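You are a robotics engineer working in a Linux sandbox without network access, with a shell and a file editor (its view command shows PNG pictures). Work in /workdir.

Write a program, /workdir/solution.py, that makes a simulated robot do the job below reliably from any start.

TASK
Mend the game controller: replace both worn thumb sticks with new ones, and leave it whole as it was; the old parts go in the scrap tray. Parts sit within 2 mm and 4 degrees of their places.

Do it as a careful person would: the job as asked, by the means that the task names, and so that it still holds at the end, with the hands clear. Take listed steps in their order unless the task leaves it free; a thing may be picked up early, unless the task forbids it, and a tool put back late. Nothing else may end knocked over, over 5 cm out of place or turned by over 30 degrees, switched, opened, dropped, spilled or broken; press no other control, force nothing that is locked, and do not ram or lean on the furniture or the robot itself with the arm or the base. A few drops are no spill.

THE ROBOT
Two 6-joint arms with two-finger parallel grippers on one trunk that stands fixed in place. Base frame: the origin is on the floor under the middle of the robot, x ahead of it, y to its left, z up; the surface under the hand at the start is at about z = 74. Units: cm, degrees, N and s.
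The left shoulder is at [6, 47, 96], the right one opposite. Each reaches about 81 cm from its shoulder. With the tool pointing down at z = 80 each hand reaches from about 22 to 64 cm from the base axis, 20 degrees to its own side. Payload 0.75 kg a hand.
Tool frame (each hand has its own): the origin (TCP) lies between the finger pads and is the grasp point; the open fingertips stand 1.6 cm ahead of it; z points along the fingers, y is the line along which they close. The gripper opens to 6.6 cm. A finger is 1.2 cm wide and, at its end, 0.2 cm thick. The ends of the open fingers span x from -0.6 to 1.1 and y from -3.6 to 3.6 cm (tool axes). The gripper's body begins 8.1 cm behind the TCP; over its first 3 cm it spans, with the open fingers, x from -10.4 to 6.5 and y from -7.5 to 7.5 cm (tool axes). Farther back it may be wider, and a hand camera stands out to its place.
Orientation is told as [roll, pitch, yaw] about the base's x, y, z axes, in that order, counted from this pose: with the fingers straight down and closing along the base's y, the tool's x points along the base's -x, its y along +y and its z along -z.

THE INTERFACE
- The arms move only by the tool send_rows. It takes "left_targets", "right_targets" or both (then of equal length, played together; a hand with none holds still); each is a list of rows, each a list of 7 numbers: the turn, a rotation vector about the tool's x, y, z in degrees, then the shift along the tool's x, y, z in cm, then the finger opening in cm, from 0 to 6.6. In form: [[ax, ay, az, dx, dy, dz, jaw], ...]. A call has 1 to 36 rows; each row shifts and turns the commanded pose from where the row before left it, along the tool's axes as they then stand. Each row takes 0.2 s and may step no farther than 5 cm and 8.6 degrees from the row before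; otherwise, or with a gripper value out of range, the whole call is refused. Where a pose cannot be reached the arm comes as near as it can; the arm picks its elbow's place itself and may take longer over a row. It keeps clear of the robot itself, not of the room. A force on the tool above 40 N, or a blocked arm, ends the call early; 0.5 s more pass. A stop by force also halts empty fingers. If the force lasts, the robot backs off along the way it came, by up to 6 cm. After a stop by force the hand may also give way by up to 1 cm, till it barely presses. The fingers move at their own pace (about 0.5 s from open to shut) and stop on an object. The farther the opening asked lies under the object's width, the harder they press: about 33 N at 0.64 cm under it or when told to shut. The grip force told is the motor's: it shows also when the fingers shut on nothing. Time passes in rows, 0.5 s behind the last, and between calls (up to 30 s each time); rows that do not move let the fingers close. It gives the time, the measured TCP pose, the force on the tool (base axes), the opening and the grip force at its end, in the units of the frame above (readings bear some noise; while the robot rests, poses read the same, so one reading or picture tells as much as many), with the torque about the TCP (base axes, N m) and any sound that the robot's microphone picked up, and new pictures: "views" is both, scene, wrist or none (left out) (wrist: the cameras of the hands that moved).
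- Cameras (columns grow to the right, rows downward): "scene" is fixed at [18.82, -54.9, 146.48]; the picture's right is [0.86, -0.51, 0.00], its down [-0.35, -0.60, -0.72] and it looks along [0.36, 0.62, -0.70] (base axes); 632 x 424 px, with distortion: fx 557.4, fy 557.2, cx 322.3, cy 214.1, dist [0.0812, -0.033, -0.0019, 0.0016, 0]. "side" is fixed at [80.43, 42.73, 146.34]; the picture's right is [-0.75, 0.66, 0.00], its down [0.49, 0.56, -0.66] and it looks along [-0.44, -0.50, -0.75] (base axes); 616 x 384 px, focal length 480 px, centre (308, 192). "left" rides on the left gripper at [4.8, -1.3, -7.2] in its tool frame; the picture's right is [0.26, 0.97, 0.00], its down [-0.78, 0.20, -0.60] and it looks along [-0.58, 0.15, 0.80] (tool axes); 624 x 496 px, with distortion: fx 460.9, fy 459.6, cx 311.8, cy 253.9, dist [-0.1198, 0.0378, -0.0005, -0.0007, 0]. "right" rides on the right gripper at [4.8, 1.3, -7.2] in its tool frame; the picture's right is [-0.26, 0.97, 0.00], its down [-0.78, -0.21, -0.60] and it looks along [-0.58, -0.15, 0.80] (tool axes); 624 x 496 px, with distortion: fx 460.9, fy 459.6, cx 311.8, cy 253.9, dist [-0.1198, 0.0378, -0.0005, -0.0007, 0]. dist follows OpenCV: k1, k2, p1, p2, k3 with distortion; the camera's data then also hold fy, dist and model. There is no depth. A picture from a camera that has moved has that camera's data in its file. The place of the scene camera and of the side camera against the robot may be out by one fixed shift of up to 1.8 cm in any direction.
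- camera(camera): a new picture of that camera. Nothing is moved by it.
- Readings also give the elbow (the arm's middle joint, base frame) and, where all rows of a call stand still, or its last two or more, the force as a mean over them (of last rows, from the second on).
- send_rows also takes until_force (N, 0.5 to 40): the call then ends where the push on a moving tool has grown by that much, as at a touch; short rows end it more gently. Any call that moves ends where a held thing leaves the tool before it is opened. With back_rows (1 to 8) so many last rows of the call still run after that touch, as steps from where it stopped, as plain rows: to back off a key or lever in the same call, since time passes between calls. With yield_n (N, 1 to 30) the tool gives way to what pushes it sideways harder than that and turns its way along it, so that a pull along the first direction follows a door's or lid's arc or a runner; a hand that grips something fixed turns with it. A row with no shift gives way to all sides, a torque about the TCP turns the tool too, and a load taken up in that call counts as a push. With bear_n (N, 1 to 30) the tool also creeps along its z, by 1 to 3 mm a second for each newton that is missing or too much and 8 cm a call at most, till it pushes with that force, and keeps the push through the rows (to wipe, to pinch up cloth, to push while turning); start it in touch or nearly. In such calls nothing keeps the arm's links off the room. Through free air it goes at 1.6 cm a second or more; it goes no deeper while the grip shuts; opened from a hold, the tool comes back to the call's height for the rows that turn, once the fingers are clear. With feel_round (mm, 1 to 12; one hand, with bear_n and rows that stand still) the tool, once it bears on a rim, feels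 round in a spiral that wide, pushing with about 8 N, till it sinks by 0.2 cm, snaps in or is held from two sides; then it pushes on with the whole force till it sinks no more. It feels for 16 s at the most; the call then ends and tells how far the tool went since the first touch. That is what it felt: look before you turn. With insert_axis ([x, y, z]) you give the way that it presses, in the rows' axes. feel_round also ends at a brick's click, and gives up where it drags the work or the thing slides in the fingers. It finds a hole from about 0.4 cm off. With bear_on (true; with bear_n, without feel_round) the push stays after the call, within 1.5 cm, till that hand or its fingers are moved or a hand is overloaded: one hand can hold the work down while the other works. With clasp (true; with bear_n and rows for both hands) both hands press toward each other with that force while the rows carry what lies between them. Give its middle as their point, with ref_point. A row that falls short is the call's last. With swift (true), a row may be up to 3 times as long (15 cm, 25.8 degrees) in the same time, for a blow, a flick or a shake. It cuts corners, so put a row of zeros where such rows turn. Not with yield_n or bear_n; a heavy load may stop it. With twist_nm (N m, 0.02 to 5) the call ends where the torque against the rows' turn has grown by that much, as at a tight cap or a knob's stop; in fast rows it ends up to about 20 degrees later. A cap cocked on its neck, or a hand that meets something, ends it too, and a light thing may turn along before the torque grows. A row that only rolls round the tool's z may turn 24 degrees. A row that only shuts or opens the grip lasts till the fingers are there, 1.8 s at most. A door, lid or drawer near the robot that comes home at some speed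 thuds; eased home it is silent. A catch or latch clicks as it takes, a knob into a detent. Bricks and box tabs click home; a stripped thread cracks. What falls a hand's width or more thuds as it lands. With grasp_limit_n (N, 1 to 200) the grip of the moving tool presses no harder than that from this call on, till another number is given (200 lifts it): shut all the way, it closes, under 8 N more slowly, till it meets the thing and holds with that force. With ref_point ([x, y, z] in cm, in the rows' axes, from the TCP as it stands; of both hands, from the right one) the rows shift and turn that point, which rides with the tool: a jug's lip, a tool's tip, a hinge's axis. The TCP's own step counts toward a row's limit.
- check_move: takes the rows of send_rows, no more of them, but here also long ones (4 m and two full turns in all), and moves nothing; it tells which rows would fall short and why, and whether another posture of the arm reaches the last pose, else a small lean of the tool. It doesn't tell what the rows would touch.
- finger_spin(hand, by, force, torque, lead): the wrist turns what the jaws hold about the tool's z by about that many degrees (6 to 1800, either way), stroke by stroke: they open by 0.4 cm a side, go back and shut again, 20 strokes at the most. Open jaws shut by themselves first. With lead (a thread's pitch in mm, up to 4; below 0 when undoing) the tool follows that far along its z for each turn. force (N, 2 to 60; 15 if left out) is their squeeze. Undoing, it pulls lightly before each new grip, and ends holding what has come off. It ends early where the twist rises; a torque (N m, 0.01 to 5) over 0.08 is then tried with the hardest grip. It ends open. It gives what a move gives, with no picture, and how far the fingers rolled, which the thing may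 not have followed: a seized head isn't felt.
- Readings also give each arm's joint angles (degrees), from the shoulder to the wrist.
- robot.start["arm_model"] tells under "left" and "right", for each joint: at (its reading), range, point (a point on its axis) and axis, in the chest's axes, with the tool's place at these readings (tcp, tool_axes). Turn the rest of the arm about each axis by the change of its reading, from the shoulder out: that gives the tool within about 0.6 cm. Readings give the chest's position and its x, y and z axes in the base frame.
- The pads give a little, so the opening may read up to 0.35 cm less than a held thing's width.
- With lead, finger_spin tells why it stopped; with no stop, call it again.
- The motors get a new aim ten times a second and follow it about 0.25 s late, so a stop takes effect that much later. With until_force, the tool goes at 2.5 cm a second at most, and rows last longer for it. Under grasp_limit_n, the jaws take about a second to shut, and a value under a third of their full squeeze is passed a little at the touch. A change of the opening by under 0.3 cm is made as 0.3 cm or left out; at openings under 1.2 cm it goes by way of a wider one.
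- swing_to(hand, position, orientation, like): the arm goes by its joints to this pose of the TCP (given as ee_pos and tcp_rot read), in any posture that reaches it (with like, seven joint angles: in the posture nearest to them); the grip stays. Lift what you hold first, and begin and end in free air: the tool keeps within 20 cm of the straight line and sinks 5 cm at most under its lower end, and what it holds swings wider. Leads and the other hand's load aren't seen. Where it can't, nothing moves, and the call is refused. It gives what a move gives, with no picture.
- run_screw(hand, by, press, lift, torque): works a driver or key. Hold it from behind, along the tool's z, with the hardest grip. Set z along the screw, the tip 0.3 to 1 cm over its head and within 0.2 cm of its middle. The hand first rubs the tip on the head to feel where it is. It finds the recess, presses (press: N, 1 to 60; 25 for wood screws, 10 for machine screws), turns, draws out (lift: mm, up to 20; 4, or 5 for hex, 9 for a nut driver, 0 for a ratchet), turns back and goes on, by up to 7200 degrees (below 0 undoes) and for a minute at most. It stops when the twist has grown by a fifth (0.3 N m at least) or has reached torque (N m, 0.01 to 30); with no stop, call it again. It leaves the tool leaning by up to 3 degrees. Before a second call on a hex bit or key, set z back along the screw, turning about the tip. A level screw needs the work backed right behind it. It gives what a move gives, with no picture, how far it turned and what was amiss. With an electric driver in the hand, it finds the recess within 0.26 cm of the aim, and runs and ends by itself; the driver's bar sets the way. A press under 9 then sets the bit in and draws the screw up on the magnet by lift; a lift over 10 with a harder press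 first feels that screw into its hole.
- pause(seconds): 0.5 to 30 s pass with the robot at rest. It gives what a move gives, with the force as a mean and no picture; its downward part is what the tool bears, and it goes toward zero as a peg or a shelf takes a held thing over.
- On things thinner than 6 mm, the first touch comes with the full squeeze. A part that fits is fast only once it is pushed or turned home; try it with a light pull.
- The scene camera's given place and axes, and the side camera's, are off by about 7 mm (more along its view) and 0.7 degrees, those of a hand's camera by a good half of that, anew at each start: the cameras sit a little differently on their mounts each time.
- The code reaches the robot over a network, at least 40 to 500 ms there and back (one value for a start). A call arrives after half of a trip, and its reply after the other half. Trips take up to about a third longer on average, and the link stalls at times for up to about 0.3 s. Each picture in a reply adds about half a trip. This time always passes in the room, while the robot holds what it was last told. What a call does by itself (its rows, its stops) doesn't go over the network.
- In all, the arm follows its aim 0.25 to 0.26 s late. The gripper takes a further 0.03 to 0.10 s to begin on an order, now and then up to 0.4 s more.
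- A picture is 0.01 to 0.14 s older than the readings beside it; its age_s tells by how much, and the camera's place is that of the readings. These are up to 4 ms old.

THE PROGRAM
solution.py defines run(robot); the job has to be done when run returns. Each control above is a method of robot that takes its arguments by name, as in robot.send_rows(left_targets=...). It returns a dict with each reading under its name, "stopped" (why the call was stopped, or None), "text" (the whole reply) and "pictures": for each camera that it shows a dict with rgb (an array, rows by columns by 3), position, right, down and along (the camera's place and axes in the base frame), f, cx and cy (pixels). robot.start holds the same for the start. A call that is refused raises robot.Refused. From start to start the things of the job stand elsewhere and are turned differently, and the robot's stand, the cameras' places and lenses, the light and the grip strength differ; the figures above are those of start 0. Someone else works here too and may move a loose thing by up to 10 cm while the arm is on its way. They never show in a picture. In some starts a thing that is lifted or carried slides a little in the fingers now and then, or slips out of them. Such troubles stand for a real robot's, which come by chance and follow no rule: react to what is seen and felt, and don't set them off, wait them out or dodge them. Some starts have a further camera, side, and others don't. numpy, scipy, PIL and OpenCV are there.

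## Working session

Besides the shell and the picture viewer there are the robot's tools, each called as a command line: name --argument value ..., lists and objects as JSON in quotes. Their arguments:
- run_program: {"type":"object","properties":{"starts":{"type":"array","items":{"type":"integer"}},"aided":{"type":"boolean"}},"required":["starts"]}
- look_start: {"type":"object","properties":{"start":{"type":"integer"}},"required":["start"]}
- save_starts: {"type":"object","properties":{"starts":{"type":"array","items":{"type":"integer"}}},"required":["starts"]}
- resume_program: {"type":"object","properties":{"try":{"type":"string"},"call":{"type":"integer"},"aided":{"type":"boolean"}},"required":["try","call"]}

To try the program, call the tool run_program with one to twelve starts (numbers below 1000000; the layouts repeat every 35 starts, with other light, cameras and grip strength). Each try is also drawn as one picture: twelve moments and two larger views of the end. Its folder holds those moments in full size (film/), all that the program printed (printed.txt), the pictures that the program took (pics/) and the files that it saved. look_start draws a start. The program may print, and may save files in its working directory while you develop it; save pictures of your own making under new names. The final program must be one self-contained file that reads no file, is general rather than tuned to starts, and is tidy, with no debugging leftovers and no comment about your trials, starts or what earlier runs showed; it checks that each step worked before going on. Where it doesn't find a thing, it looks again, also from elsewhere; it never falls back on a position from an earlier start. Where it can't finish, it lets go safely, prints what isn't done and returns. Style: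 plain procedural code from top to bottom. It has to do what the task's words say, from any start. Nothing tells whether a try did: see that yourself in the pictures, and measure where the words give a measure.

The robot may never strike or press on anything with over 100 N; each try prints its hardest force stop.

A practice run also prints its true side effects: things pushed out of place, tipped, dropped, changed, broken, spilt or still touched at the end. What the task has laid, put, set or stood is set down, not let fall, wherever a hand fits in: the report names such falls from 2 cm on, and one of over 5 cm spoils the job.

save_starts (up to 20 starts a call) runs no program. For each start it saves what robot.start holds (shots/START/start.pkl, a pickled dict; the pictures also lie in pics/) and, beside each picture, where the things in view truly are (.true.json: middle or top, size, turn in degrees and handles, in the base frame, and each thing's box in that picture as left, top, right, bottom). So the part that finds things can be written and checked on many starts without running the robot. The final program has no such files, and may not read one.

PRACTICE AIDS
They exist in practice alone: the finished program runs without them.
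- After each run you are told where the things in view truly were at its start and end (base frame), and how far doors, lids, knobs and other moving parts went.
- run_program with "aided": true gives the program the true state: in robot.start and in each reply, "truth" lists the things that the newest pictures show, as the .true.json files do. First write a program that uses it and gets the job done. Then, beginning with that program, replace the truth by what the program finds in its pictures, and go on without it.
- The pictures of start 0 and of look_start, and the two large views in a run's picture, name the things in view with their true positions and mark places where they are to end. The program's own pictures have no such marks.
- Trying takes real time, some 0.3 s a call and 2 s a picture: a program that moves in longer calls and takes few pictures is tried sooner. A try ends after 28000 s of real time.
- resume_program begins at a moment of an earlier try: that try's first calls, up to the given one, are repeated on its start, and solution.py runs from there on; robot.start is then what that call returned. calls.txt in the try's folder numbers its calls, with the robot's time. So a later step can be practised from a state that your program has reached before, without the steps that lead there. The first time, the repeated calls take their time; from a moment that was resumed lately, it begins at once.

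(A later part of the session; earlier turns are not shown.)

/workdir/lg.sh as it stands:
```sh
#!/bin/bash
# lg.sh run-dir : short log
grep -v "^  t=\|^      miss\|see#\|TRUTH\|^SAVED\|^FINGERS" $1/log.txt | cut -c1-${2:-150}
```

```bash
cd /workdir; ./lg.sh runs/048_start131 200 | tail -80; ls runs/048_start131 | head -100
```

```text
===== 0 find the parts
LYING tray (43.88 -8.18 74.00 | -0.0 0.0 yaw 87.9)
LYING controller (39.80 14.99 74.00 | -0.0 0.0 yaw -132.3)
LYING new 1 (40.64 3.41 74.00 | -0.0 0.0 yaw 171.6)
LYING new 2 (35.31 33.69 74.00 | -0.0 0.0 yaw -160.1)
===== 1 take the plate off
WORK (39.80 14.99 74.00 | -0.0 0.0 yaw -132.3) -> (41.00 13.00 74.00 | -0.0 0.0 yaw -102.0) 0.4612198931587468
SHIFT new 1 left (0.00 0.00 0.95 | -0.0 20.0 yaw 0.0) (40.64 3.41 74.00 | -0.0 0.0 yaw 171.6) -> (48.50 8.50 74.00 | -0.0 0.0 yaw -132.0) 0.4215974509657343
   GRASPED new 1 1.69 (0.04 0.07 0.95 | 0.1 20.4 yaw -0.2)
   CARRY new 1 [1.5 1.5 1.5 1.5 1.5 1.5 1.5 1.5 1.5 1.5 1.5]
SHIFT controller left (0.00 0.00 0.60 | -0.0 -20.0 yaw 180.0) (39.80 14.99 74.00 | -0.0 0.0 yaw -132.3) -> (41.00 13.00 74.00 | -0.0 0.0 yaw -102.0) 2.2777694214406337
   GRASPED controller 5.36 (-0.06 -0.06 0.66 | 0.4 -19.9 yaw -179.9)
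   CARRY controller [1.5 1.5 1.5 1.5 1.5 1.5]
PARK plate (45.50 31.00 74.29 | -0.0 0.0 yaw -103.9) 1.0873678526185806
   GRASPED plate 5.33 (0.04 0.04 0.50 | -0.0 -20.1 yaw 180.0)
   POP 2 [-0.12  0.09  0.22] pop
   UP 0 (0.05 -0.06 0.36 | -0.2 0.0 yaw -0.4) False
   UP 1 (0.03 0.04 0.58 | -0.1 -0.1 yaw -0.1) False
   TRY (-0.01 -0.03 1.41 | -0.2 0.0 yaw -0.1)
   TRY (-0.01 -0.03 1.41 | -0.2 0.0 yaw -0.1)
   PASS 0.820518199069993
   CAP worn 1 0.95303905 0.8035481
   CAP worn 2 0.9730472 0.8086584
   CARRY plate [4.8 4.8 4.8 4.8 4.8 4.8 4.8 4.8 4.8 3.8 3.3 3.3 2.3 1.5]
TROUBLE the plate slipped out of the fingers
   FALLEN plate 0.99 (42.42 20.58 76.48 | -15.6 2.7 yaw -103.0)
SHIFT plate left (0.00 0.00 0.50 | -0.0 -20.0 yaw 180.0) (42.42 20.58 76.48 | -15.6 2.7 yaw -103.0) -> (45.50 26.50 74.38 | -0.0 0.0 yaw 167.0) 0.11446977416526316
   GRASPED plate 5.33 (-0.07 0.11 0.38 | 0.5 -20.1 yaw 179.6)
   CARRY plate [2.4 2.6 2.7 2.8 2.9 3.  3.1 3.2 3.3 3.4 3.4 3.4 2.5 2.6 2.7 2.8 2.8 2.8 1.9]
   FALLEN plate 0.99 (45.85 26.61 74.60 | -2.6 0.6 yaw 166.9)
===== 2 take the retainer off
WORK (40.99 13.29 74.38 | 0.1 -0.4 yaw -103.5) -> (40.99 13.29 74.38 | 0.1 -0.4 yaw -103.5) 0.2654198638956391
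TROUBLE the controller is not where it was
   FALLEN board 0.86 (40.64 13.15 75.14 | 2.6 0.1 yaw -103.7)
WORK (40.64 13.15 74.00 | -0.0 0.0 yaw -103.7) -> (40.64 13.15 74.00 | -0.0 0.0 yaw -103.7) 0.23292464898309362
TROUBLE the controller is not where it was
   FALLEN board 0.87 (40.64 13.14 75.06 | 2.4 -0.0 yaw -103.7)
WORK (40.64 13.14 74.00 | -0.0 0.0 yaw -103.7) -> (40.64 13.14 74.00 | -0.0 0.0 yaw -103.7) 0.2331339558278449
TROUBLE the controller is not where it was
   FALLEN board 0.87 (40.62 13.17 75.07 | 2.3 0.3 yaw -103.6)
WORK (40.62 13.17 74.00 | -0.0 0.0 yaw -103.6) -> (40.62 13.17 74.00 | -0.0 0.0 yaw -103.6) 0.2244802697917745
TROUBLE the controller is not where it was
   FALLEN board 0.86 (40.61 13.10 75.09 | 2.3 0.2 yaw -103.6)
WORK (40.61 13.10 74.00 | -0.0 0.0 yaw -103.6) -> (40.61 13.10 74.00 | -0.0 0.0 yaw -103.6) 0.22572080993223853
TROUBLE the controller is not where it was
   FALLEN board 0.86 (40.63 13.14 75.17 | 3.0 0.4 yaw -103.6)
WORK (40.63 13.14 74.00 | -0.0 0.0 yaw -103.6) -> (40.63 13.14 74.00 | -0.0 0.0 yaw -103.6) 0.22308050690658376
TROUBLE the controller is not where it was
   FALLEN board 0.87 (40.65 13.13 75.07 | 2.3 0.3 yaw -103.6)
WORK (40.65 13.13 74.00 | -0.0 0.0 yaw -103.6) -> (40.65 13.13 74.00 | -0.0 0.0 yaw -103.6) 0.22933412825504096
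TROUBLE the controller is not where it was
calls.txt
fallen01.pkl
fallen02.pkl
fallen03.pkl
fallen04.pkl
fallen05.pkl
fallen06.pkl
fallen07.pkl
fallen08.pkl
film
film.png
log.txt
pics
printed.txt
s1.pkl
s2.pkl
see001_tray.jpg
see002_tray.jpg
see003_controller.jpg
see004_controller.jpg
see005_controller.jpg
see006_controller.jpg
see007_controller.jpg
see008_controller.jpg
see009_controller.jpg
see010_controller.jpg
see011_controller.jpg
see012_controller.jpg
see013_controller.jpg
see014_controller.jpg
see015_new.jpg
see016_new.jpg
see017_new.jpg
see018_new.jpg
see019_new.jpg
see020_new.jpg
see021_new.jpg
see022_new.jpg
see023_new.jpg
see024_new.jpg
see025_new.jpg
see026_new.jpg
see027_new.jpg
see028_new.jpg
see029_new.jpg
see030_new.jpg
see031_new.jpg
see032_new.jpg
see033_new.jpg
see034_new.jpg
see035_new.jpg
see036_new.jpg
see037_new.jpg
see038_new.jpg
see039_controller.jpg
see040_controller.jpg
see041_controller.jpg
see042_controller.jpg
see043_controller.jpg
see044_controller.jpg
see045_controller.jpg
see046_controller.jpg
see047_controller.jpg
see048_plate.jpg
see049_plate.jpg
see050_plate.jpg
see051_plate.jpg
see052_caps on plate.jpg
see053_plate.jpg
see054_caps on plate.jpg
see055_plate.jpg
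see056_plate.jpg
see057_plate.jpg
see058_plate.jpg
see059_plate.jpg
see060_board.jpg
see061_board.jpg
see062_board.jpg
see063_board.jpg
see064_board.jpg
see065_board.jpg
see066_board.jpg
see067_board.jpg
see068_board.jpg
see069_board.jpg
see070_board.jpg
see071_board.jpg
see072_board.jpg
see073_board.jpg
see074_board.jpg
see075_board.jpg
see076_board.jpg
see077_board.jpg
see078_board.jpg
see079_board.jpg
see080_board.jpg
see081_board.jpg
see082_board.jpg
see083_board.jpg
see084_board.jpg
```

```bash
cd /workdir; wc -l src/*.py; cat src/a_geo.py src/b_vis.py src/c_parts.py
```

```text
  162 src/a_geo.py
  153 src/b_vis.py
   97 src/c_parts.py
  156 src/d_mot.py
  155 src/e_look.py
  157 src/f_plan.py
  380 src/g_act.py
  320 src/h_job.py
   76 src/z_dev.py
 1656 total
"""Replace both thumb sticks of the game controller.

The left hand works while the right hand holds the controller by a handle. Every part is
found by fitting its edges in the hand cameras. A hand's pose is that of the point between
its fingertips, with z up along the hand and y along the closing line. Units: cm, degrees, N.
"""
from functools import cache

import cv2
import numpy as np
from numpy.linalg import inv, norm

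TABLE = 74.0
HANDS = ("left", "right")
SHOULDER = {"left": np.array([6.0, 47, 96]), "right": np.array([6.0, -47, 96])}
S = {}


class Trouble(Exception):
    """A step could not be done."""


# ---------------------------------------------------------------- geometry

def turn(vector):
    return cv2.Rodrigues(np.radians(np.array(vector, float)))[0]


def rotvec(R):
    return np.degrees(cv2.Rodrigues(R[:3, :3])[0][:, 0])


def frame(R=np.eye(3), p=(0, 0, 0)):
    T = np.eye(4)
    T[:3, :3], T[:3, 3] = R, p
    return T


def pose(x=0.0, y=0.0, z=0.0, yaw=0.0, pitch=0.0, roll=0.0):
    """A positive pitch leans the z axis toward the pose's own +x."""
    return frame(turn([0, 0, yaw]) @ turn([roll, 0, 0]) @ turn([0, pitch, 0]), (x, y, z))


def carry(T, points):
    return np.asarray(points, float) @ T[:3, :3].T + T[:3, 3]


def gap(A, B):
    """Turn and shift from A to B, in base axes."""
    return np.r_[rotvec(B[:3, :3] @ A[:3, :3].T), B[:3, 3] - A[:3, 3]]


def moved(A, d):
    return frame(turn(d[:3]) @ A[:3, :3], A[:3, 3] + d[3:])


def raised(A, dz):
    return pose(z=dz) @ A


def wrap(angle):
    return (angle + 180) % 360 - 180


def lean_to(v):
    """The level rotation vector that takes the vertical to v."""
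    axis = np.array([-v[1], v[0], 0])
    return axis / max(norm(axis), 1e-9) * np.degrees(np.arctan2(norm(axis), v[2]))


def lean_of(T):
    return lean_to(T[:3, 2])


def tilt_of(T):
    return np.degrees(np.arctan2(norm(T[:2, 2]), T[2, 2]))


def toppled(T):
    return tilt_of(T) > 60


def yaw_of(T):
    R = turn(-lean_of(T)) @ T[:3, :3]
    return np.degrees(np.arctan2(R[1, 0], R[0, 0]))


def level(T, z):
    return pose(T[0, 3], T[1, 3], z, yaw_of(T))


def apart(A, B):
    return norm(A[:2, 3] - B[:2, 3])


def twisted(A, B):
    return abs(wrap(yaw_of(A) - yaw_of(B)))


TIP = frame(np.diag([-1.0, 1, -1]), (0.36, 0, 1.55))


# ---------------------------------------------------------------- reach and room

def posture(hand, G):
    """The arm at a hand pose: the span from shoulder to wrist, the six joint angles, and how
    the hand turns and shifts for one degree of each joint."""
    v = carry(G, (0.36, 0, 21.55)) - SHOULDER[hand]
    span = norm(v)
    up, out = np.array([0, 0, 1.0]), v * (1, 1, 0) / norm(v[:2])
    side = np.array([-out[1], out[0], 0])
    upper, fore = 30.6, 30.0
    rise = np.arccos(min((span ** 2 + upper ** 2 - fore ** 2) / (2 * span * upper), 1)) + np.arcsin(v[2] / span)
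    elbow = upper * (np.cos(rise) * out + np.sin(rise) * up)
    forearm = (v - elbow) / norm(v - elbow)
    R = np.array([forearm[2] * out - (forearm @ out) * up, side, forearm]) @ G[:3, :3] @ TIP[:3, :3]
    roll = np.arctan2(R[1, 2], R[0, 2])
    R = turn([0, 0, -np.degrees(roll)]) @ R
    angles = np.degrees([np.arctan2(v[1], v[0]), -rise, rise - np.arcsin(forearm[2]),
                         roll, np.arctan2(R[0, 2], R[2, 2]), np.arctan2(R[1, 0], R[1, 1])])
    axes = np.array([up, side, side, forearm, turn(forearm * angles[3]) @ side, -G[:3, 2]])
    levers = G[:3, 3] - SHOULDER[hand] - [0 * v, 0 * v, elbow, v, v, v]
    return span, angles, np.c_[axes, np.radians(np.cross(axes, levers))].T


def box(x0, x1, y0, y1, z0, z1):
    return np.array([[x0, y0, z0], [x1, y1, z1]], float)


def finger_boxes(jaw):
    boxes = []
    cuts = (-0.05, 0.4, 0.9, 1.5, 2.2, 3.2, 4.5, 6.5, 9.6)
    for z0, z1 in zip(cuts, cuts[1:]):
        half, inner, outer = min(0.5 + 0.34 * z1, 3), jaw / 2 + 0.09 * min(z0, 5), jaw / 2 + 0.22 + 0.4 * z1
        boxes += [box(-half, half, inner, outer, z0, z1), box(-half, half, -outer, -inner, z0, z1)]
    return boxes


def hand_boxes(jaw):
    return [box(-2.4, 3.1, -7.5, 7.5, 9.6, 12.8), box(-6.2, -2.4, -2.4, 2.4, 7.8, 11.3),
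            box(3, 10.8, -2.5, 2.5, 11.5, 16), box(-3, 3.7, -3.3, 3.3, 12.8, 25), *finger_boxes(jaw)]


def box_points(boxes, step=2.0):
    grids = [np.meshgrid(*[np.linspace(a, b, int((b - a) / step) + 2) for a, b in B.T]) for B in boxes]
    return np.concatenate([np.stack(g, -1).reshape(-1, 3) for g in grids])


@cache
def hand_points(jaw):
    return box_points(hand_boxes(jaw))


def clearance(points, obstacles):
    """Least distance, up to 4, from the points to a list of (pose, box); negative inside."""
    least, points = 4.0, points.T.copy()
    for T, B in obstacles:
        local = T[:3, :3].T @ (points - T[:3, 3:])
        d = np.maximum(B[0, :, None] - local, local - B[1, :, None])
        if d.max(0).min() < least:
            least = min(least, np.min(norm(np.maximum(d, 0), axis=0) + np.minimum(d.max(0), 0)))
    return least


# ---------------------------------------------------------------- edge models
# An edge point is a row: place (3), direction (3), colour weights (3), facing (1). Across
# the edge, from its left to its right seen from above, the weighted log colour rises.
# Facing 1 shows only where that wall faces the camera, -1 only where it does not.

BRIGHTER = np.ones(3) / 3


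def outline(x, y, z, length, width, radius, colour, facing=0, step=0.2):
    rows = []
    a, b = length / 2 - radius, width / 2 - radius
    for k, (sx, sy) in enumerate(((1, 1), (-1, 1), (-1, -1), (1, -1))):
        n = round(radius * np.pi / 2 / step)
        for t in (k + (np.arange(n) + 0.5) / max(n, 1)) * np.pi / 2:
            rows.append([sx * a + radius * np.cos(t), sy * b + radius * np.sin(t), -np.sin(t), np.cos(t)])
        nx, ny = ((0, 1), (-1, 0), (0, -1), (1, 0))[k]
        half = b if nx else a
        n = round(2 * half / step)
        for t in ((np.arange(n) + 0.5) / max(n, 1) * 2 - 1) * half:
            rows.append([nx * length / 2 + abs(ny) * t, ny * width / 2 + abs(nx) * t, -ny, nx])
    return np.array([[x + u, y + v, z, du, dv, 0, *colour, facing] for u, v, du, dv in rows])


def circle(x, y, z, radius, colour, facing=0, step=0.2):
    return outline(x, y, z, 2 * radius, 2 * radius, radius, colour, facing, step)


def segment(a, b, n, colour=BRIGHTER):
    a, b = np.array(a, float), np.array(b, float)
    return np.array([[*(a + t * (b - a)), *((b - a) / norm(b - a)), *colour, 0] for t in (np.arange(n) + 0.5) / n])


def finger_edges(jaw):
    g = jaw / 2
    one = np.r_[segment((-0.4, g, 0), (0.4, g, 0), 10),
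                segment((0.545, g + 0.014, 0.15), (1.522, g + 0.282, 3), 24),
                segment((-0.905, g + 1.054, 2), (-0.514, g + 0.246, 0.1), 20)]
    return np.r_[one, one * [1, -1, 1, -1, 1, -1, 1, 1, 1, 1]]


# ---------------------------------------------------------------- pictures

def camera_pose(picture):
    u, _, v = np.linalg.svd(np.c_[picture["right"], picture["down"], picture["along"]])
    return frame(u @ v, picture["position"])


def project(picture, points):
    z = np.maximum(points[..., 2], 0.3)
    x, y = points[..., 0] / z, points[..., 1] / z
    k1, k2, p1, p2, k3 = picture.get("dist", np.zeros(5))
    r2 = np.minimum(x * x + y * y, 1.5)
    g = 1 + r2 * (k1 + r2 * (k2 + r2 * k3))
    u = x * g + 2 * p1 * x * y + p2 * (r2 + 2 * x * x)
    v = y * g + p1 * (r2 + 2 * y * y) + 2 * p2 * x * y
    return np.stack([picture["f"] * u + picture["cx"], picture.get("fy", picture["f"]) * v + picture["cy"]], -1)


def sample(image, uv):
    uv = uv.astype(np.float32)
    return cv2.remap(image, uv[..., 0], uv[..., 1], cv2.INTER_LINEAR, borderMode=cv2.BORDER_REPLICATE)


def log_image(picture):
    if "log" not in picture:
        picture["log"] = np.log(cv2.GaussianBlur(picture["rgb"].astype(np.float32), (0, 0), 0.8) + 25)
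    return picture["log"]


def inside(picture, uv, margin=4):
    height, width = picture["rgb"].shape[:2]
    return np.all((uv > margin) & (uv < [width - 1 - margin, height - 1 - margin]), -1)


def hidden(points, solids):
    """Which points (camera axes) lie behind one of the (pose, box) solids."""
    result = np.zeros(len(points), bool)
    for T, B in solids:
        eye = inv(T)[:3, 3]
        ray = carry(inv(T), points) - eye
        t = (B[:, None] - eye) / np.where(abs(ray) < 1e-9, 1e-9, ray)
        enter, leave = t.min(0).max(1), t.max(0).min(1)
        result |= (enter < leave) & (enter > 0) & (enter < 0.995) & (leave < 0.999)
    return result


def showing(picture, T, edges, solids):
    """The edge points that the camera can see, the part standing at T in its axes."""
    outward = np.c_[edges[:, 4], -edges[:, 3]]
    faces = np.sum((inv(T)[:2, 3] - edges[:, :2]) * outward, 1)
    points = carry(T, edges[:, :3])
    return (faces * edges[:, 9] >= 0) & inside(picture, project(picture, points)) & ~hidden(points, solids)


def edge_pixels(picture, poses, edges):
    """Pixel and pixel direction of each edge point, for each of the poses."""
    points = np.einsum("kij,nj->kni", poses[:, :3, :3], edges[:, :3]) + poses[:, None, :3, 3]
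    uv = project(picture, points)
    along = project(picture, points + 0.01 * np.einsum("kij,nj->kni", poses[:, :3, :3], edges[:, 3:6])) - uv
    return uv, along / (norm(along, axis=2, keepdims=True) + 1e-12)


def edge_scores(picture, poses, edges, blur):
    """How well the picture's gradients agree with the edges, for each of the poses."""
    image = cv2.GaussianBlur(log_image(picture), (0, 0), blur)
    uv, along = edge_pixels(picture, np.array(poses), edges)
    gx, gy = (np.einsum("knc,nc->kn", sample(cv2.Sobel(image, -1, *d, scale=blur / 8), uv), edges[:, 6:9])
              for d in ((1, 0), (0, 1)))
    across = gy * along[..., 0] - gx * along[..., 1]
    stray = abs(gx * along[..., 0] + gy * along[..., 1])
    return np.mean(np.clip((across - stray) / 0.1, -0.3, 1) * inside(picture, uv), 1)


def nearest_edges(picture, T, edges, radius):
    """Search across each edge point. Gives the pixel found, the normal and whether it was found."""
    uv, along = (a[0] for a in edge_pixels(picture, T[None], edges))
    normal = np.c_[-along[:, 1], along[:, 0]]
    s = np.arange(-radius - 2, radius + 3.0)
    line = uv[:, None] + s[None, :, None] * normal[:, None]
    profile = sum(np.einsum("nsc,nc->ns", sample(log_image(picture), line + o * along[:, None]), edges[:, 6:9])
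                  for o in (-1.2, 0, 1.2)) / 3
    slope = (profile[:, 2:] - profile[:, :-2]) / 2
    before, middle, after = slope[:, :-2], slope[:, 1:-1], slope[:, 2:]
    peak = (middle >= before) & (middle > after) & (middle > 0.02)
    worth = peak * np.sqrt(abs(middle)) * np.exp(-0.5 * (s[2:-2] / radius) ** 2)
    best = np.arange(len(edges)), worth.argmax(1)
    bend = np.minimum(before[best] - 2 * middle[best] + after[best], -1e-9)
    offset = s[2:-2][best[1]] + np.clip(0.5 * (before[best] - after[best]) / bend, -1, 1)
    return uv + offset[:, None] * normal, normal, worth.max(1) > 0


def fit(picture, T, edges, solids=(), own=(), radii=(10, 6, 4, 3), spread=(8, 8, 8, 3, 3, 3)):
    """Refine a part's pose in camera axes. Gives the pose, the points that fit and the points in view."""
    start, prior, good, count = T, np.diag(1 / np.array(spread, float) ** 2), 0, 0
    steps = [frame(turn(d[:3]), d[3:]) for d in 1e-4 * np.eye(6)]
    for radius in radii:
        seen = edges[showing(picture, T, edges, [*solids, *((T, B) for B in own)])]
        count = len(seen)
        if count < 8:
            return T, 0, count
        pixel, normal, found = nearest_edges(picture, T, seen, radius)
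        for scale in np.maximum(radius / np.arange(1, 5), 0.6):
            miss = [np.sum((project(picture, carry(T @ D, seen[:, :3])) - pixel) * normal, 1)
                    for D in (np.eye(4), *steps)]
            J = (np.array(miss[1:]) - miss[0]).T / 1e-4
            weight = found / (1 + (miss[0] / scale) ** 2) ** 2
            pull = prior @ gap(np.eye(4), inv(start) @ T)
            d = -np.linalg.solve(J.T @ (J * weight[:, None]) + prior, J.T @ (weight * miss[0]) + pull)
            T = T @ frame(turn(d[:3]), d[3:])
        good = int(np.sum(found & (abs(miss[0]) < 1.2)))
    return T, good, count


# ---------------------------------------------------------------- the parts
# Each part's origin is the middle of its underside. The controller's is under the middle of
# its faceplate, with x toward the four buttons and y away from the handles.

SEAT = {"controller": pose(), "plate": pose(z=1.4), "retainer": pose(0, -0.3, 1.33),
        "worn 1": pose(2.3, -0.3, 1.42), "worn 2": pose(-2.3, -0.3, 1.42),
        "new 1": pose(2.3, -0.3, 1.42), "new 2": pose(-2.3, -0.3, 1.42)}
WORN, NEW = ("worn 1", "worn 2"), ("new 1", "new 2")
STICKS = WORN + NEW
DIAMOND = ((0.8, 0), (-0.8, 0), (0, 0.8), (0, -0.8))


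def plate_edges(z):
    cross = np.r_[outline(-5.295, 0.2, z + 0.1, 2, 0.69, 0.1, BRIGHTER), outline(-5.295, 0.2, z + 0.1, 0.69, 2, 0.1, BRIGHTER)]
    return np.concatenate([
        outline(0, 0, z, 14, 5.42, 1.625, (0, 0, -1)),
        cross[abs(cross[:, :2] - (-5.295, 0.2)).max(1) > 0.45],
        *(circle(x, -0.295, z, 1.135, BRIGHTER) for x in (-2.3, 2.3)),
        *(circle(5.28 + x, 0.19 + y, z + 0.12, 0.39, BRIGHTER) for x, y in DIAMOND),
        *(outline(x, 1.673, z + 0.05, 0.78, 0.327, 0.16, BRIGHTER) for x in (-0.8, 0.8))])


def board_edges():
    return np.concatenate([
        outline(0, 0, 1.373, 13.46, 4.89, 1.35, (0.6, -1, 0.4)),
        outline(0, 1.688, 1.374, 0.99, 0.99, 0.02, (-0.6, 1, -0.4)),
        *(circle(end + x, 0.197 + y, 1.3, 0.315, (-1, 0, 0), step=0.15) for end in (-5.29, 5.29) for x, y in DIAMOND)])


def retainer_edges():
    return np.concatenate([
        outline(0, 0, 0.8, 8.37, 3.735, 0.245, (-1, 0, 0.4)),
        *(outline(x, 0, 0.8, 1.99, 1.99, 0.3, (1, 0, -0.3)) for x in (-2.3, 2.3))])


def stick_edges(base, cap):
    wall = (0, 0, -1)
    return np.concatenate([
        outline(0, 0, 0.5, 2.61, 2.41, 0.22, base, -1, 0.1), outline(0, 0, 0.5, 2.61, 2.41, 0.22, wall, 1, 0.1),
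        outline(0, 0, 0, 2.61, 2.41, 0.22, base, 1, 0.1),
        circle(0, 0, 2.39, 0.92, cap, -1, 0.1), circle(0, 0, 2.07, 0.92, wall, 1, 0.1)])


def silhouette(eye, base, cap):
    """The outlines of a toppled stick's base and cap, as seen from the eye."""
    across = turn(lean_to(eye - (0, 0, 1)))[:, :2]
    pieces = [np.concatenate([outline(0, 0, z, size, size, radius, colour, step=0.1) for z in heights])
              for heights, size, radius, colour in (((0, 0.5), 2.5, 0.15, base), ((2.07, 2.39), 1.84, 0.92, cap))]
    flat = [np.float32(piece[:, :3] @ across) for piece in pieces]
    hulls = [cv2.convexHull(points, returnPoints=False)[:, 0] for points in flat]
    rows = np.concatenate([segment(a[:3], b[:3], int(norm((b - a)[:3] @ across) / 0.15) + 1, a[6:9])
                           for piece, hull in zip(pieces, hulls) for a, b in zip(piece[hull], piece[np.roll(hull, -1)])])
    return rows[[all(cv2.pointPolygonTest(points[hull], p, True) < 0.02 for points, hull in zip(flat, hulls))
                 for p in rows[:, :3] @ across]]


def cap_edges(colour):
    return np.concatenate([np.r_[circle(x, -0.3, 3.79, 0.92, colour, -1, 0.1), circle(x, -0.3, 3.47, 0.92, -BRIGHTER, 1, 0.1)]
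                           for x in (-2.3, 2.3)])


def tray_edges():
    return np.r_[outline(0, 0, 2.8, 13, 13, 1, (-1, 1, 0), -1), outline(0, 0, 0, 13, 13, 1, (-1, 1, 0), 1)]


def kind_of(name):
    return name.split()[0]


# The colour weights round a stick's base and round its cap.
STICK_COLOURS = {"new": ((0.5, 0.5, -1), (0.5, 0.5, -1)), "worn": ((1, 0, -1), (1, -2, 0)), "worn on board": ((-1, 1, 0), (-1, 0, 0))}
EDGES = {"controller": plate_edges(2.5), "board": board_edges(), "plate": plate_edges(1.1), "retainer": retainer_edges(),
         "tray": tray_edges(), "caps on plate": cap_edges((-1.5, 0, 1.5)), "caps on retainer": cap_edges((1, 0, -1)),
         **{kind: stick_edges(*colours) for kind, colours in STICK_COLOURS.items()}}
LARGE = ("controller", "plate", "board", "tray")
KNOB = [box(-0.9, 0.9, -0.6, 0.6, 2.1, 2.39), box(-0.6, 0.6, -0.9, 0.9, 2.1, 2.39), box(-0.7, 0.7, -0.7, 0.7, 0.55, 1.3)]
STICK = [box(-1.3, 1.3, -1.2, 1.2, 0, 0.5), *KNOB]
SOLID = {"plate": [box(-7, 7, -2.7, 2.7, 0, 1.1)], "retainer": [box(-4.2, 4.2, -1.9, 1.9, 0, 0.8)], "new": STICK, "worn": STICK,
         "controller": [box(-7, 7, -2.7, 3.1, 0, 1.8), box(-7.4, -3.6, -7.9, -2.7, 0, 2.2), box(3.6, 7.4, -7.9, -2.7, 0, 2.2)],
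         "tray": [box(-6.5, 6.5, -6.5, 6.5, -1, 0), box(-6.5, -6.1, -6.5, 6.5, 0, 2.8), box(6.1, 6.5, -6.5, 6.5, 0, 2.8),
                  box(-6.5, 6.5, -6.5, -6.1, 0, 2.8), box(-6.5, 6.5, 6.1, 6.5, 0, 2.8)]}

# The fingertips' height on a part, the opening to come with, and the opening once it is gripped.
GRIP = {"controller": (0.6, 6.6, 5.37), "plate": (0.5, 6.6, 5.32), "retainer": (0.35, 5.0, 3.61),
        "new": (0.95, 4.4, 1.69), "worn": (0.95, 4.4, 1.69)}
HOLD = pose(5.7, -5, 1.0, 105, -40, 10)

# How far a part rises from its seat before it meets the sticks' caps, and its room round them.
GATE = {"plate": (0.97, 0.11), "retainer": (1.33, 0.06)}

# How a part stands out from the mat: colour weights, the height of that colour, its least and
# greatest extent, and the turns that its outline leaves open.
PATCH = {"controller": ((0, 0, 1), 2.5, (4.5, 12), (7, 16), (0, 180)), "plate": ((0, 0, 1), 1.1, (4.5, 12), (7, 16), (0, 180)),
         "retainer": ((0.5, 0, -0.5), 0.8, (3, 7), (5, 10), (0,)), "tray": ((0.5, -0.5, 0), 2, (11, 11), (16, 16), (0,)),
         "new": ((0, -0.7, 0.7), 1, (1.6, 1.6), (3.8, 5), (0, 90)), "worn": ((-0.6, 0, 0), 0.5, (1.8, 2), (3.8, 5), (0, 90))}
```

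```bash
cd /workdir; cat src/d_mot.py src/e_look.py
```

```text
# ---------------------------------------------------------------- moving
# A joint rests off its aim by a steady sag, and sticks until the aim has crossed its play. Each
# row's aim leads by both, so that the hand moves straight. Both are learnt from the readings.

PLAY = np.array([0.22, 0.8, 0.42, 0.25, 0.2, 0.25])
STIFFNESS = np.array([430.0, 430, 430, 110, 110, 110])


def note(reply):
    S["reply"] = reply
    for hand in HANDS:
        roll, pitch, yaw = (turn(v) for v in np.diag(reply[hand + "_tcp_rot"]))
        S[hand]["read"] = frame(yaw @ pitch @ roll @ TIP[:3, :3], reply[hand + "_ee_pos"]) @ TIP


def listen(reply):
    """What the microphone picked up. Each snap is a part that has caught, each pop one that has come loose."""
    heard = "".join(line for line in reply["text"].splitlines() if "heard" in line)
    S["caught"] += heard.count("snap") - heard.count("pop")
    return heard


def read(hand):
    return S[hand]["read"]


def where(hand, G=None):
    """The hand's pose, corrected by the tilt that its camera has shown."""
    G = read(hand) if G is None else G
    return frame(S[hand]["tilt"] @ G[:3, :3], G[:3, 3])


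def opening(hand):
    return S["reply"][hand + "_gripper_width"]


def push(hand):
    return S["reply"][hand + "_contact_force"][2]


def between(hand, A, B, step):
    """Poses from A to B, turning the way round that keeps the wrist off its stop."""
    first, last = (turn([0, 0, -yaw_of(T)]) @ lean_of(T) for T in (A, B))
    paths = []
    for extra in (0, -360, 360):
        yaw = wrap(yaw_of(B) - yaw_of(A)) + extra
        n = int(max(norm(B[:3, 3] - A[:3, 3]) / step, (abs(yaw) + norm(last - first)) / 6)) + 1
        paths.append([frame(turn([0, 0, yaw_of(A) + t * yaw]) @ turn(first + t * (last - first)),
                            A[:3, 3] + t * (B[:3, 3] - A[:3, 3])) for t in np.arange(1, n + 1) / n])
        spins = [posture(hand, G)[1][5] for G in [A, *paths[-1]]]
        if abs(np.diff(spins)).max() < 270:
            return paths[-1]
    return paths[0]


def send(hand, aims, **options):
    """Play rows through the aims. Gives what was heard."""
    arm, rows, heard = S[hand], [], ""
    for aim in aims:
        d = gap(arm["aim"], aim)
        n = int(max(norm(d[:3]) / 8, norm(d[3:]) / 4)) + 1
        for k in range(n):
            after = moved(arm["aim"], d / n)
            row = TIP @ inv(arm["aim"]) @ after @ inv(TIP)
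            rows.append([*map(float, rotvec(row)), *map(float, row[:3, 3]), arm["jaw"]])
            arm["aim"] = after
    for k in range(0, len(rows), 36):
        reply = S["robot"].send_rows(**{hand + "_targets": rows[k:k + 36]}, **options)
        note(reply)
        heard += listen(reply)
        trace(hand, reply)  #DEV
        if "feel_round" not in options and (reply["stopped"] or "out of reach" in reply["text"]):
            for h in HANDS if reply["stopped"] else [hand]:
                S[h]["aim"] = read(h)
            return heard + " stopped"
    return heard


def bend(hand, G, force):
    """How far the aim must lead the hand for it to push down with this force."""
    twists = posture(hand, G)[2]
    return twists @ (np.degrees(twists[5]) * -force / STIFFNESS)


def move(hand, *path, step=2.5, touching=False, flowing=False):
    """Take the hand along a path of poses, halting at each unless it is flowing. Gives what was heard."""
    arm = S[hand]
    G = read(hand)
    angles, side, aims = posture(hand, G)[1], arm["side"], []
    for target in path:
        for G in between(hand, G, frame(arm["tilt"].T @ target[:3, :3], target[:3, 3]), step):
            before = angles
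            _, angles, twists = posture(hand, G)
            side = np.clip(side + wrap(angles - before) / 0.08, -1, 1)
            aims.append(moved(G, twists @ (arm["sag"] + arm["play"] * side)))
        if not flowing or target is path[-1]:
            aims.append(aims[-1])
    heard = send(hand, aims)
    arm["side"], arm["miss"] = side, np.zeros(6)
    if not touching and "stopped" not in heard:
        lead = arm["sag"] + arm["play"] * side
        if arm.pop("lost", False) or norm(G[:3, 3] - read(hand)[:3, 3]) > 0.9:
            arm["aim"] = moved(read(hand), twists @ lead)
        error = wrap(posture(hand, arm["aim"])[1] - posture(hand, read(hand))[1]) - lead
        error = np.clip(error, -1, 1) * (abs(side) == 1)
        arm["sag"] = np.clip(arm["sag"] + 0.4 * error, -2.5, 2.5)
        arm["play"] = np.clip(arm["play"] + 0.15 * error * side, 0.3 * PLAY, 1.8 * PLAY)
    report(hand, path[-1], heard)  #DEV
    return heard


def approach(hand, G, stroke):
    """Come to G from below (stroke > 0) or above. Every joint ends sliding the same way each
    time, so the end place repeats to half a millimetre, and its miss is led the next time."""
    arm = S[hand]
    goal = frame(arm["tilt"].T @ G[:3, :3], G[:3, 3])
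    twists = posture(hand, goal)[2]
    back = np.linalg.lstsq(twists, [0, 0, 0, 0, 0, stroke], rcond=0.02)[0]
    arm["side"] = np.where(back < -0.05, -1, 1)
    back, play = arm["side"] * np.maximum(abs(back), 0.4), arm["side"] * arm["play"]
    leads = [-back - play] * 3 + [play - back * t for t in (1, 0.75, 0.5, 0.25, 0, 0)]
    heard = send(hand, [moved(goal, arm["miss"] + twists @ (arm["sag"] + lead)) for lead in leads])
    arm["miss"] = arm["miss"] + [0.2, 0.2, 0.4, 0.5, 0.5, 0.5] * np.clip(gap(where(hand), G), -0.5, 0.5)
    report(hand, G, heard)  #DEV
    return heard


def slide(hand, dz):
    """Go on up or down from the present aim."""
    n = int(abs(dz) / 0.4) + 1
    return send(hand, [raised(S[hand]["aim"], dz * min(k / n, 1)) for k in range(1, n + 2)])


def shove(hand, force):
    """Add to the hand's downward push."""
    A, d = S[hand]["aim"], bend(hand, read(hand), force)
    return send(hand, [moved(A, d * k / 3) for k in (1, 2, 3, 3)])


def feel(force, width):
    """The left hand bears on its part and feels round for the opening. That moves its aim, and may
    end the other hand's push, so the aims are then reckoned anew from the readings."""
    axis = -TIP[:3, :3] @ where("left")[2, :3]
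    before = push("right")
    heard = send("left", [S["left"]["aim"]] * 4, bear_n=force, feel_round=width, insert_axis=axis.tolist())
    for hand in HANDS if push("right") < before - 8 else ["left"]:
        G = read(hand)
        S[hand].update(aim=moved(G, posture(hand, G)[2] @ S[hand]["sag"] + bend(hand, G, push(hand))), lost=True)
    return heard


def set_jaw(hand, jaw, **options):
    S[hand]["jaw"] = jaw
    return send(hand, [S[hand]["aim"]] * 3, **options)


# ---------------------------------------------------------------- looking

CELL = 0.25
GRID = np.stack(np.meshgrid(np.arange(14, 84, CELL), np.arange(-44, 52, CELL), TABLE, indexing="ij"), -1)[:, :, 0]


def take_picture(hand):
    reply = S["robot"].camera(camera=hand)
    listen(reply)
    S["truth"] = reply  #DEV
    if "heard" in reply["text"]: say("HEARD AT PICTURE", reply["text"])  #DEV
    return dict(reply["pictures"][hand], hand=hand, read=read(hand), jaw=opening(hand))


def eye_of(picture):
    return where(picture["hand"], picture["read"]) @ S[picture["hand"]]["eye"]


def fingers_in(picture):
    return [(inv(S[picture["hand"]]["eye"]), B) for B in finger_boxes(picture["jaw"])]


def find_fingers(picture):
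    """Measure where a hand's camera truly sits, from the fingers in its picture."""
    T, edges = inv(camera_pose(picture)) @ picture["read"], finger_edges(picture["jaw"])
    grid = np.arange(-1.2, 1.21, 0.15)
    poses = [T @ frame(p=(x, y, z)) for x in grid for y in grid for z in grid]
    T = poses[edge_scores(picture, poses, edges[::3], 3.5).argmax()]
    T, good, count = fit(picture, T, edges, radii=(10, 6, 3, 3), spread=(0.17, 0.17, 0.17, 1, 1, 1))
    say("FINGERS", good, count, inv(T)[:3, 3])  #DEV
    return inv(T), good / max(count, 1)


def patch_of(picture, T):
    """The picture's log brightness on a square of 2 cm round the origin of T."""
    x, y = np.mgrid[-1:1:60j, -1:1:60j]
    points = carry(inv(eye_of(picture)) @ T, np.stack([x, y, 0 * x], -1))
    return sample(log_image(picture), project(picture, points)).mean(2)


def match(picture, kind, guess, reach, twist, others, spread):
    """Fit a part within reach and twist of the guess. Gives a score up to 1, the points that fit, and the pose."""
    to_eye = inv(eye_of(picture))
    T, edges, own = to_eye @ guess, EDGES[kind], KNOB if kind in STICK_COLOURS else ()
    if own and toppled(guess):
        edges, own, spread = silhouette(inv(T)[:3, 3], *STICK_COLOURS[kind]), (), (3, 3, 3, 3, 3, 1)
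    solids = fingers_in(picture) + [(to_eye @ G, B) for other, G in others for B in SOLID[other]]
    seen = edges[showing(picture, T, edges, [*solids * (reach < 5), *((T, B) for B in own)])]
    if reach and len(seen) >= 30:
        grid = np.linspace(-reach, reach, 2 * int(reach / 0.2) + 1)
        places = np.stack(np.meshgrid(grid, grid, 0), -1).reshape(-1, 3) + guess[:3, 3]
        for other, G in others:
            places = places[(norm(places[:, :2] - G[:2, 3], axis=1) > 2.2) | (other != kind_of(kind))]
        poses = np.repeat([[frame(turn([0, 0, a]) @ guess[:3, :3]) for a in np.arange(-twist, twist + 1, 4)]], len(places), 0)
        poses[:, :, :3, 3] = places[:, None]
        poses = to_eye @ poses.reshape(-1, 4, 4)
        T = poses[edge_scores(picture, poses, seen[::len(seen) // 80 + 1], 3).argmax()]
    fits = [fit(picture, T, edges, solids, own, spread=spread)]
    while kind in LARGE and len(fits) < 3 and fits[-1][1] < 0.8 * fits[-1][2]:
        fits.append(fit(picture, fits[-1][0], edges, solids, own, (16, 12, 8, 5, 3), spread))
    T, good, count = max(fits, key=lambda f: f[1] / max(f[2], 50))
    shown(picture, kind, edges, T, solids, own, fits, reach)  #DEV
    T = eye_of(picture) @ T
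    wrong_side = tilt_of(T) > 140 and patch_of(picture, T).std() > 0.1
    return 0 if wrong_side else good / max(count, 50), good, T


def best_match(picture, kind, guesses, *search):
    kinds = ("worn", "worn on board") if kind == "worn" and "plate" not in S["fitted"] else (kind,)
    return max((match(picture, kind, guess, *search) for kind in kinds for guess in guesses), key=lambda m: m[0])


def locate(picture, kind, guess, reach=0.0, twist=0, turns=(0,), others=(), askew=0, strict=False):
    """Find a part near the guess, or one of its turns. others are the (kind, pose) that may hide it, askew is how
    far from level it may be. The controller and the tray, lying level, also show the hand's true tilt."""
    lean = askew or (4 if kind in LARGE else 0.5)
    spread = (0.1, 0.1, 2, 1, 1, 0.03) if "caps" in kind else (lean, lean, 8, 3, 3, 1)
    score, good, T = best_match(picture, kind, [guess @ pose(yaw=a) for a in turns], reach, twist, others, spread)
    if score < 0.55 or strict and (score < 0.75 or good < 100 or abs(T[2, 3] - TABLE) > 3.5):
        return None
    if kind in ("controller", "board", "tray") and not askew and good > 140 and tilt_of(T) < 8:
        arm, before = S[picture["hand"]], inv(eye_of(picture)) @ T
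        arm["tilt"] = turn(-lean_of(T) * min(1, 22 / norm(before[:3, 3]))) @ arm["tilt"]
        T = eye_of(picture) @ before
    return T


def fallen_parts(picture, kind, x, y, yaw, others):
    """A list of the part that has fallen near x, y, however it has come to lie. It is empty if none is there."""
    if kind in STICK_COLOURS:
        attitudes = [pose(z=z, yaw=a) for z in (0, 2) for a in range(0, 90, 15)]
        attitudes += [pose(z=2, yaw=a, pitch=25) @ pose(yaw=b) for a in range(0, 360, 60) for b in (0, 30, 60)]
        attitudes += [pose(z=1.8, yaw=a, pitch=100) for a in range(0, 360, 15)]
        attitudes += [pose(z=z, yaw=a, pitch=180) for z in (2.4, 3.8) for a in range(40, 130, 15)]
    else:
        lies = ((0, 0, 0), (2.5, 0, 0), (1.5, 14, 0), (1.5, -14, 0), (1, 0, 24), (1, 0, -24))
        attitudes = [pose(0, 0, z, yaw + a, pitch, roll) for z, pitch, roll in lies for a in range(-48, 49, 8)]
    score, _, T = best_match(picture, kind, pose(x, y, TABLE) @ attitudes, 7, 0, others, (15, 15, 15, 3, 3, 1))
    say("   FALLEN", kind, "%.2f" % score, show(T)); truth(kind[:3], "face", r=S["truth"]); keep(picture, kind, x, y, yaw, others)  #DEV
    return [T] if score > 0.7 and T[0, 3] < S["far"][cells(T[None, :3, 3])[1]] else []


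def look(picture, kind, guess, reach=0.4, twist=0, **options):
    """Find a part near the guess, searching wider if need be. Gives None if it is not there."""
    T = locate(picture, kind, guess, reach, twist, **options)
    for dz in (0, 0.7, -0.7):
        if T is None:
            T = locate(picture, kind, raised(guess, dz), reach + 1.4, twist + 8, **options)
    return T


def laid_flat(picture, z):
    """The picture on the grid at height z: its log colour against the mat's, where it shows the mat,
    and where the blue mat beside it. The mat is the warmest wide patch that this camera has seen."""
    uv = project(picture, carry(inv(eye_of(picture)), GRID + (0, 0, z)))
    colour, visible = sample(log_image(picture), uv), inside(picture, uv)
    red, blue = colour[..., 0] - colour[..., 1], colour[..., 2] - colour[..., 1]
    plain, arm = visible & (abs(red + blue) < 0.15) & (colour[..., 1] > 4.5), S[picture["hand"]]
    counts, warmths = np.histogram((red - blue)[plain], np.arange(0, 0.62, 0.02))
    peaks = (counts > 600) & (counts >= np.roll(counts, 1)) & (counts >= np.roll(counts, -1))
    arm["warmth"] = np.max(warmths[:-1][peaks] + 0.01, initial=arm.get("warmth", 0.12))
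    brown = plain & (abs(red - blue - arm["warmth"]) < 0.08)
    if brown.sum() < 200:
        return 0 * colour, brown, brown
    colour = (colour - np.median(colour[brown], axis=0)) * visible[..., None]
    lit = colour[..., 1] > -0.55
    return colour, brown & lit & (np.ptp(colour, axis=2) < 0.07), lit & (colour[..., 2] - colour[..., 0] > 0.7)


def sightings(picture, kind):
    """All parts of a kind that the picture shows lying on the table."""
    weights, z, least, most, turns = PATCH[kind]
    colour, mat, blue_mat = laid_flat(picture, z)
    ground, tried, found = mat | blue_mat, [], []
    for threshold in np.arange(0.1, 0.6, 0.06):
        mask = (colour @ weights > threshold).astype(np.uint8)
        for contour in cv2.findContours(mask, cv2.RETR_LIST, cv2.CHAIN_APPROX_SIMPLE)[0]:
            middle, sides, angle = cv2.minAreaRect(contour[:, :, ::-1].copy())
            size = np.sort(sides) * CELL
            guess = pose(*GRID[0, 0, :2] + np.array(middle) * CELL, TABLE, angle + 90 * (sides[0] < sides[1]))
            if np.any(size < least) or np.any(size > most) or any(apart(guess, T) < 1 for T in tried):
                continue
            tried.append(guess)
            ring = carry(guess, outline(0, 0, 0, *size[::-1] + 3, 1, BRIGHTER)[:, :3])
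            if ground[cells(ring)].mean() > 0.3:
                T = locate(picture, kind, guess, 0.8, 44 if 90 in turns else 4, turns, strict=True)
                if T is not None and all(apart(T, other) > 2 for other in found):
                    found.append(T)
    return found


def cells(points):
    return tuple(np.clip(np.round((points[:, :2] - GRID[0, 0, :2]) / CELL), 0, np.array(GRID.shape[:2]) - 1).astype(int).T)
```

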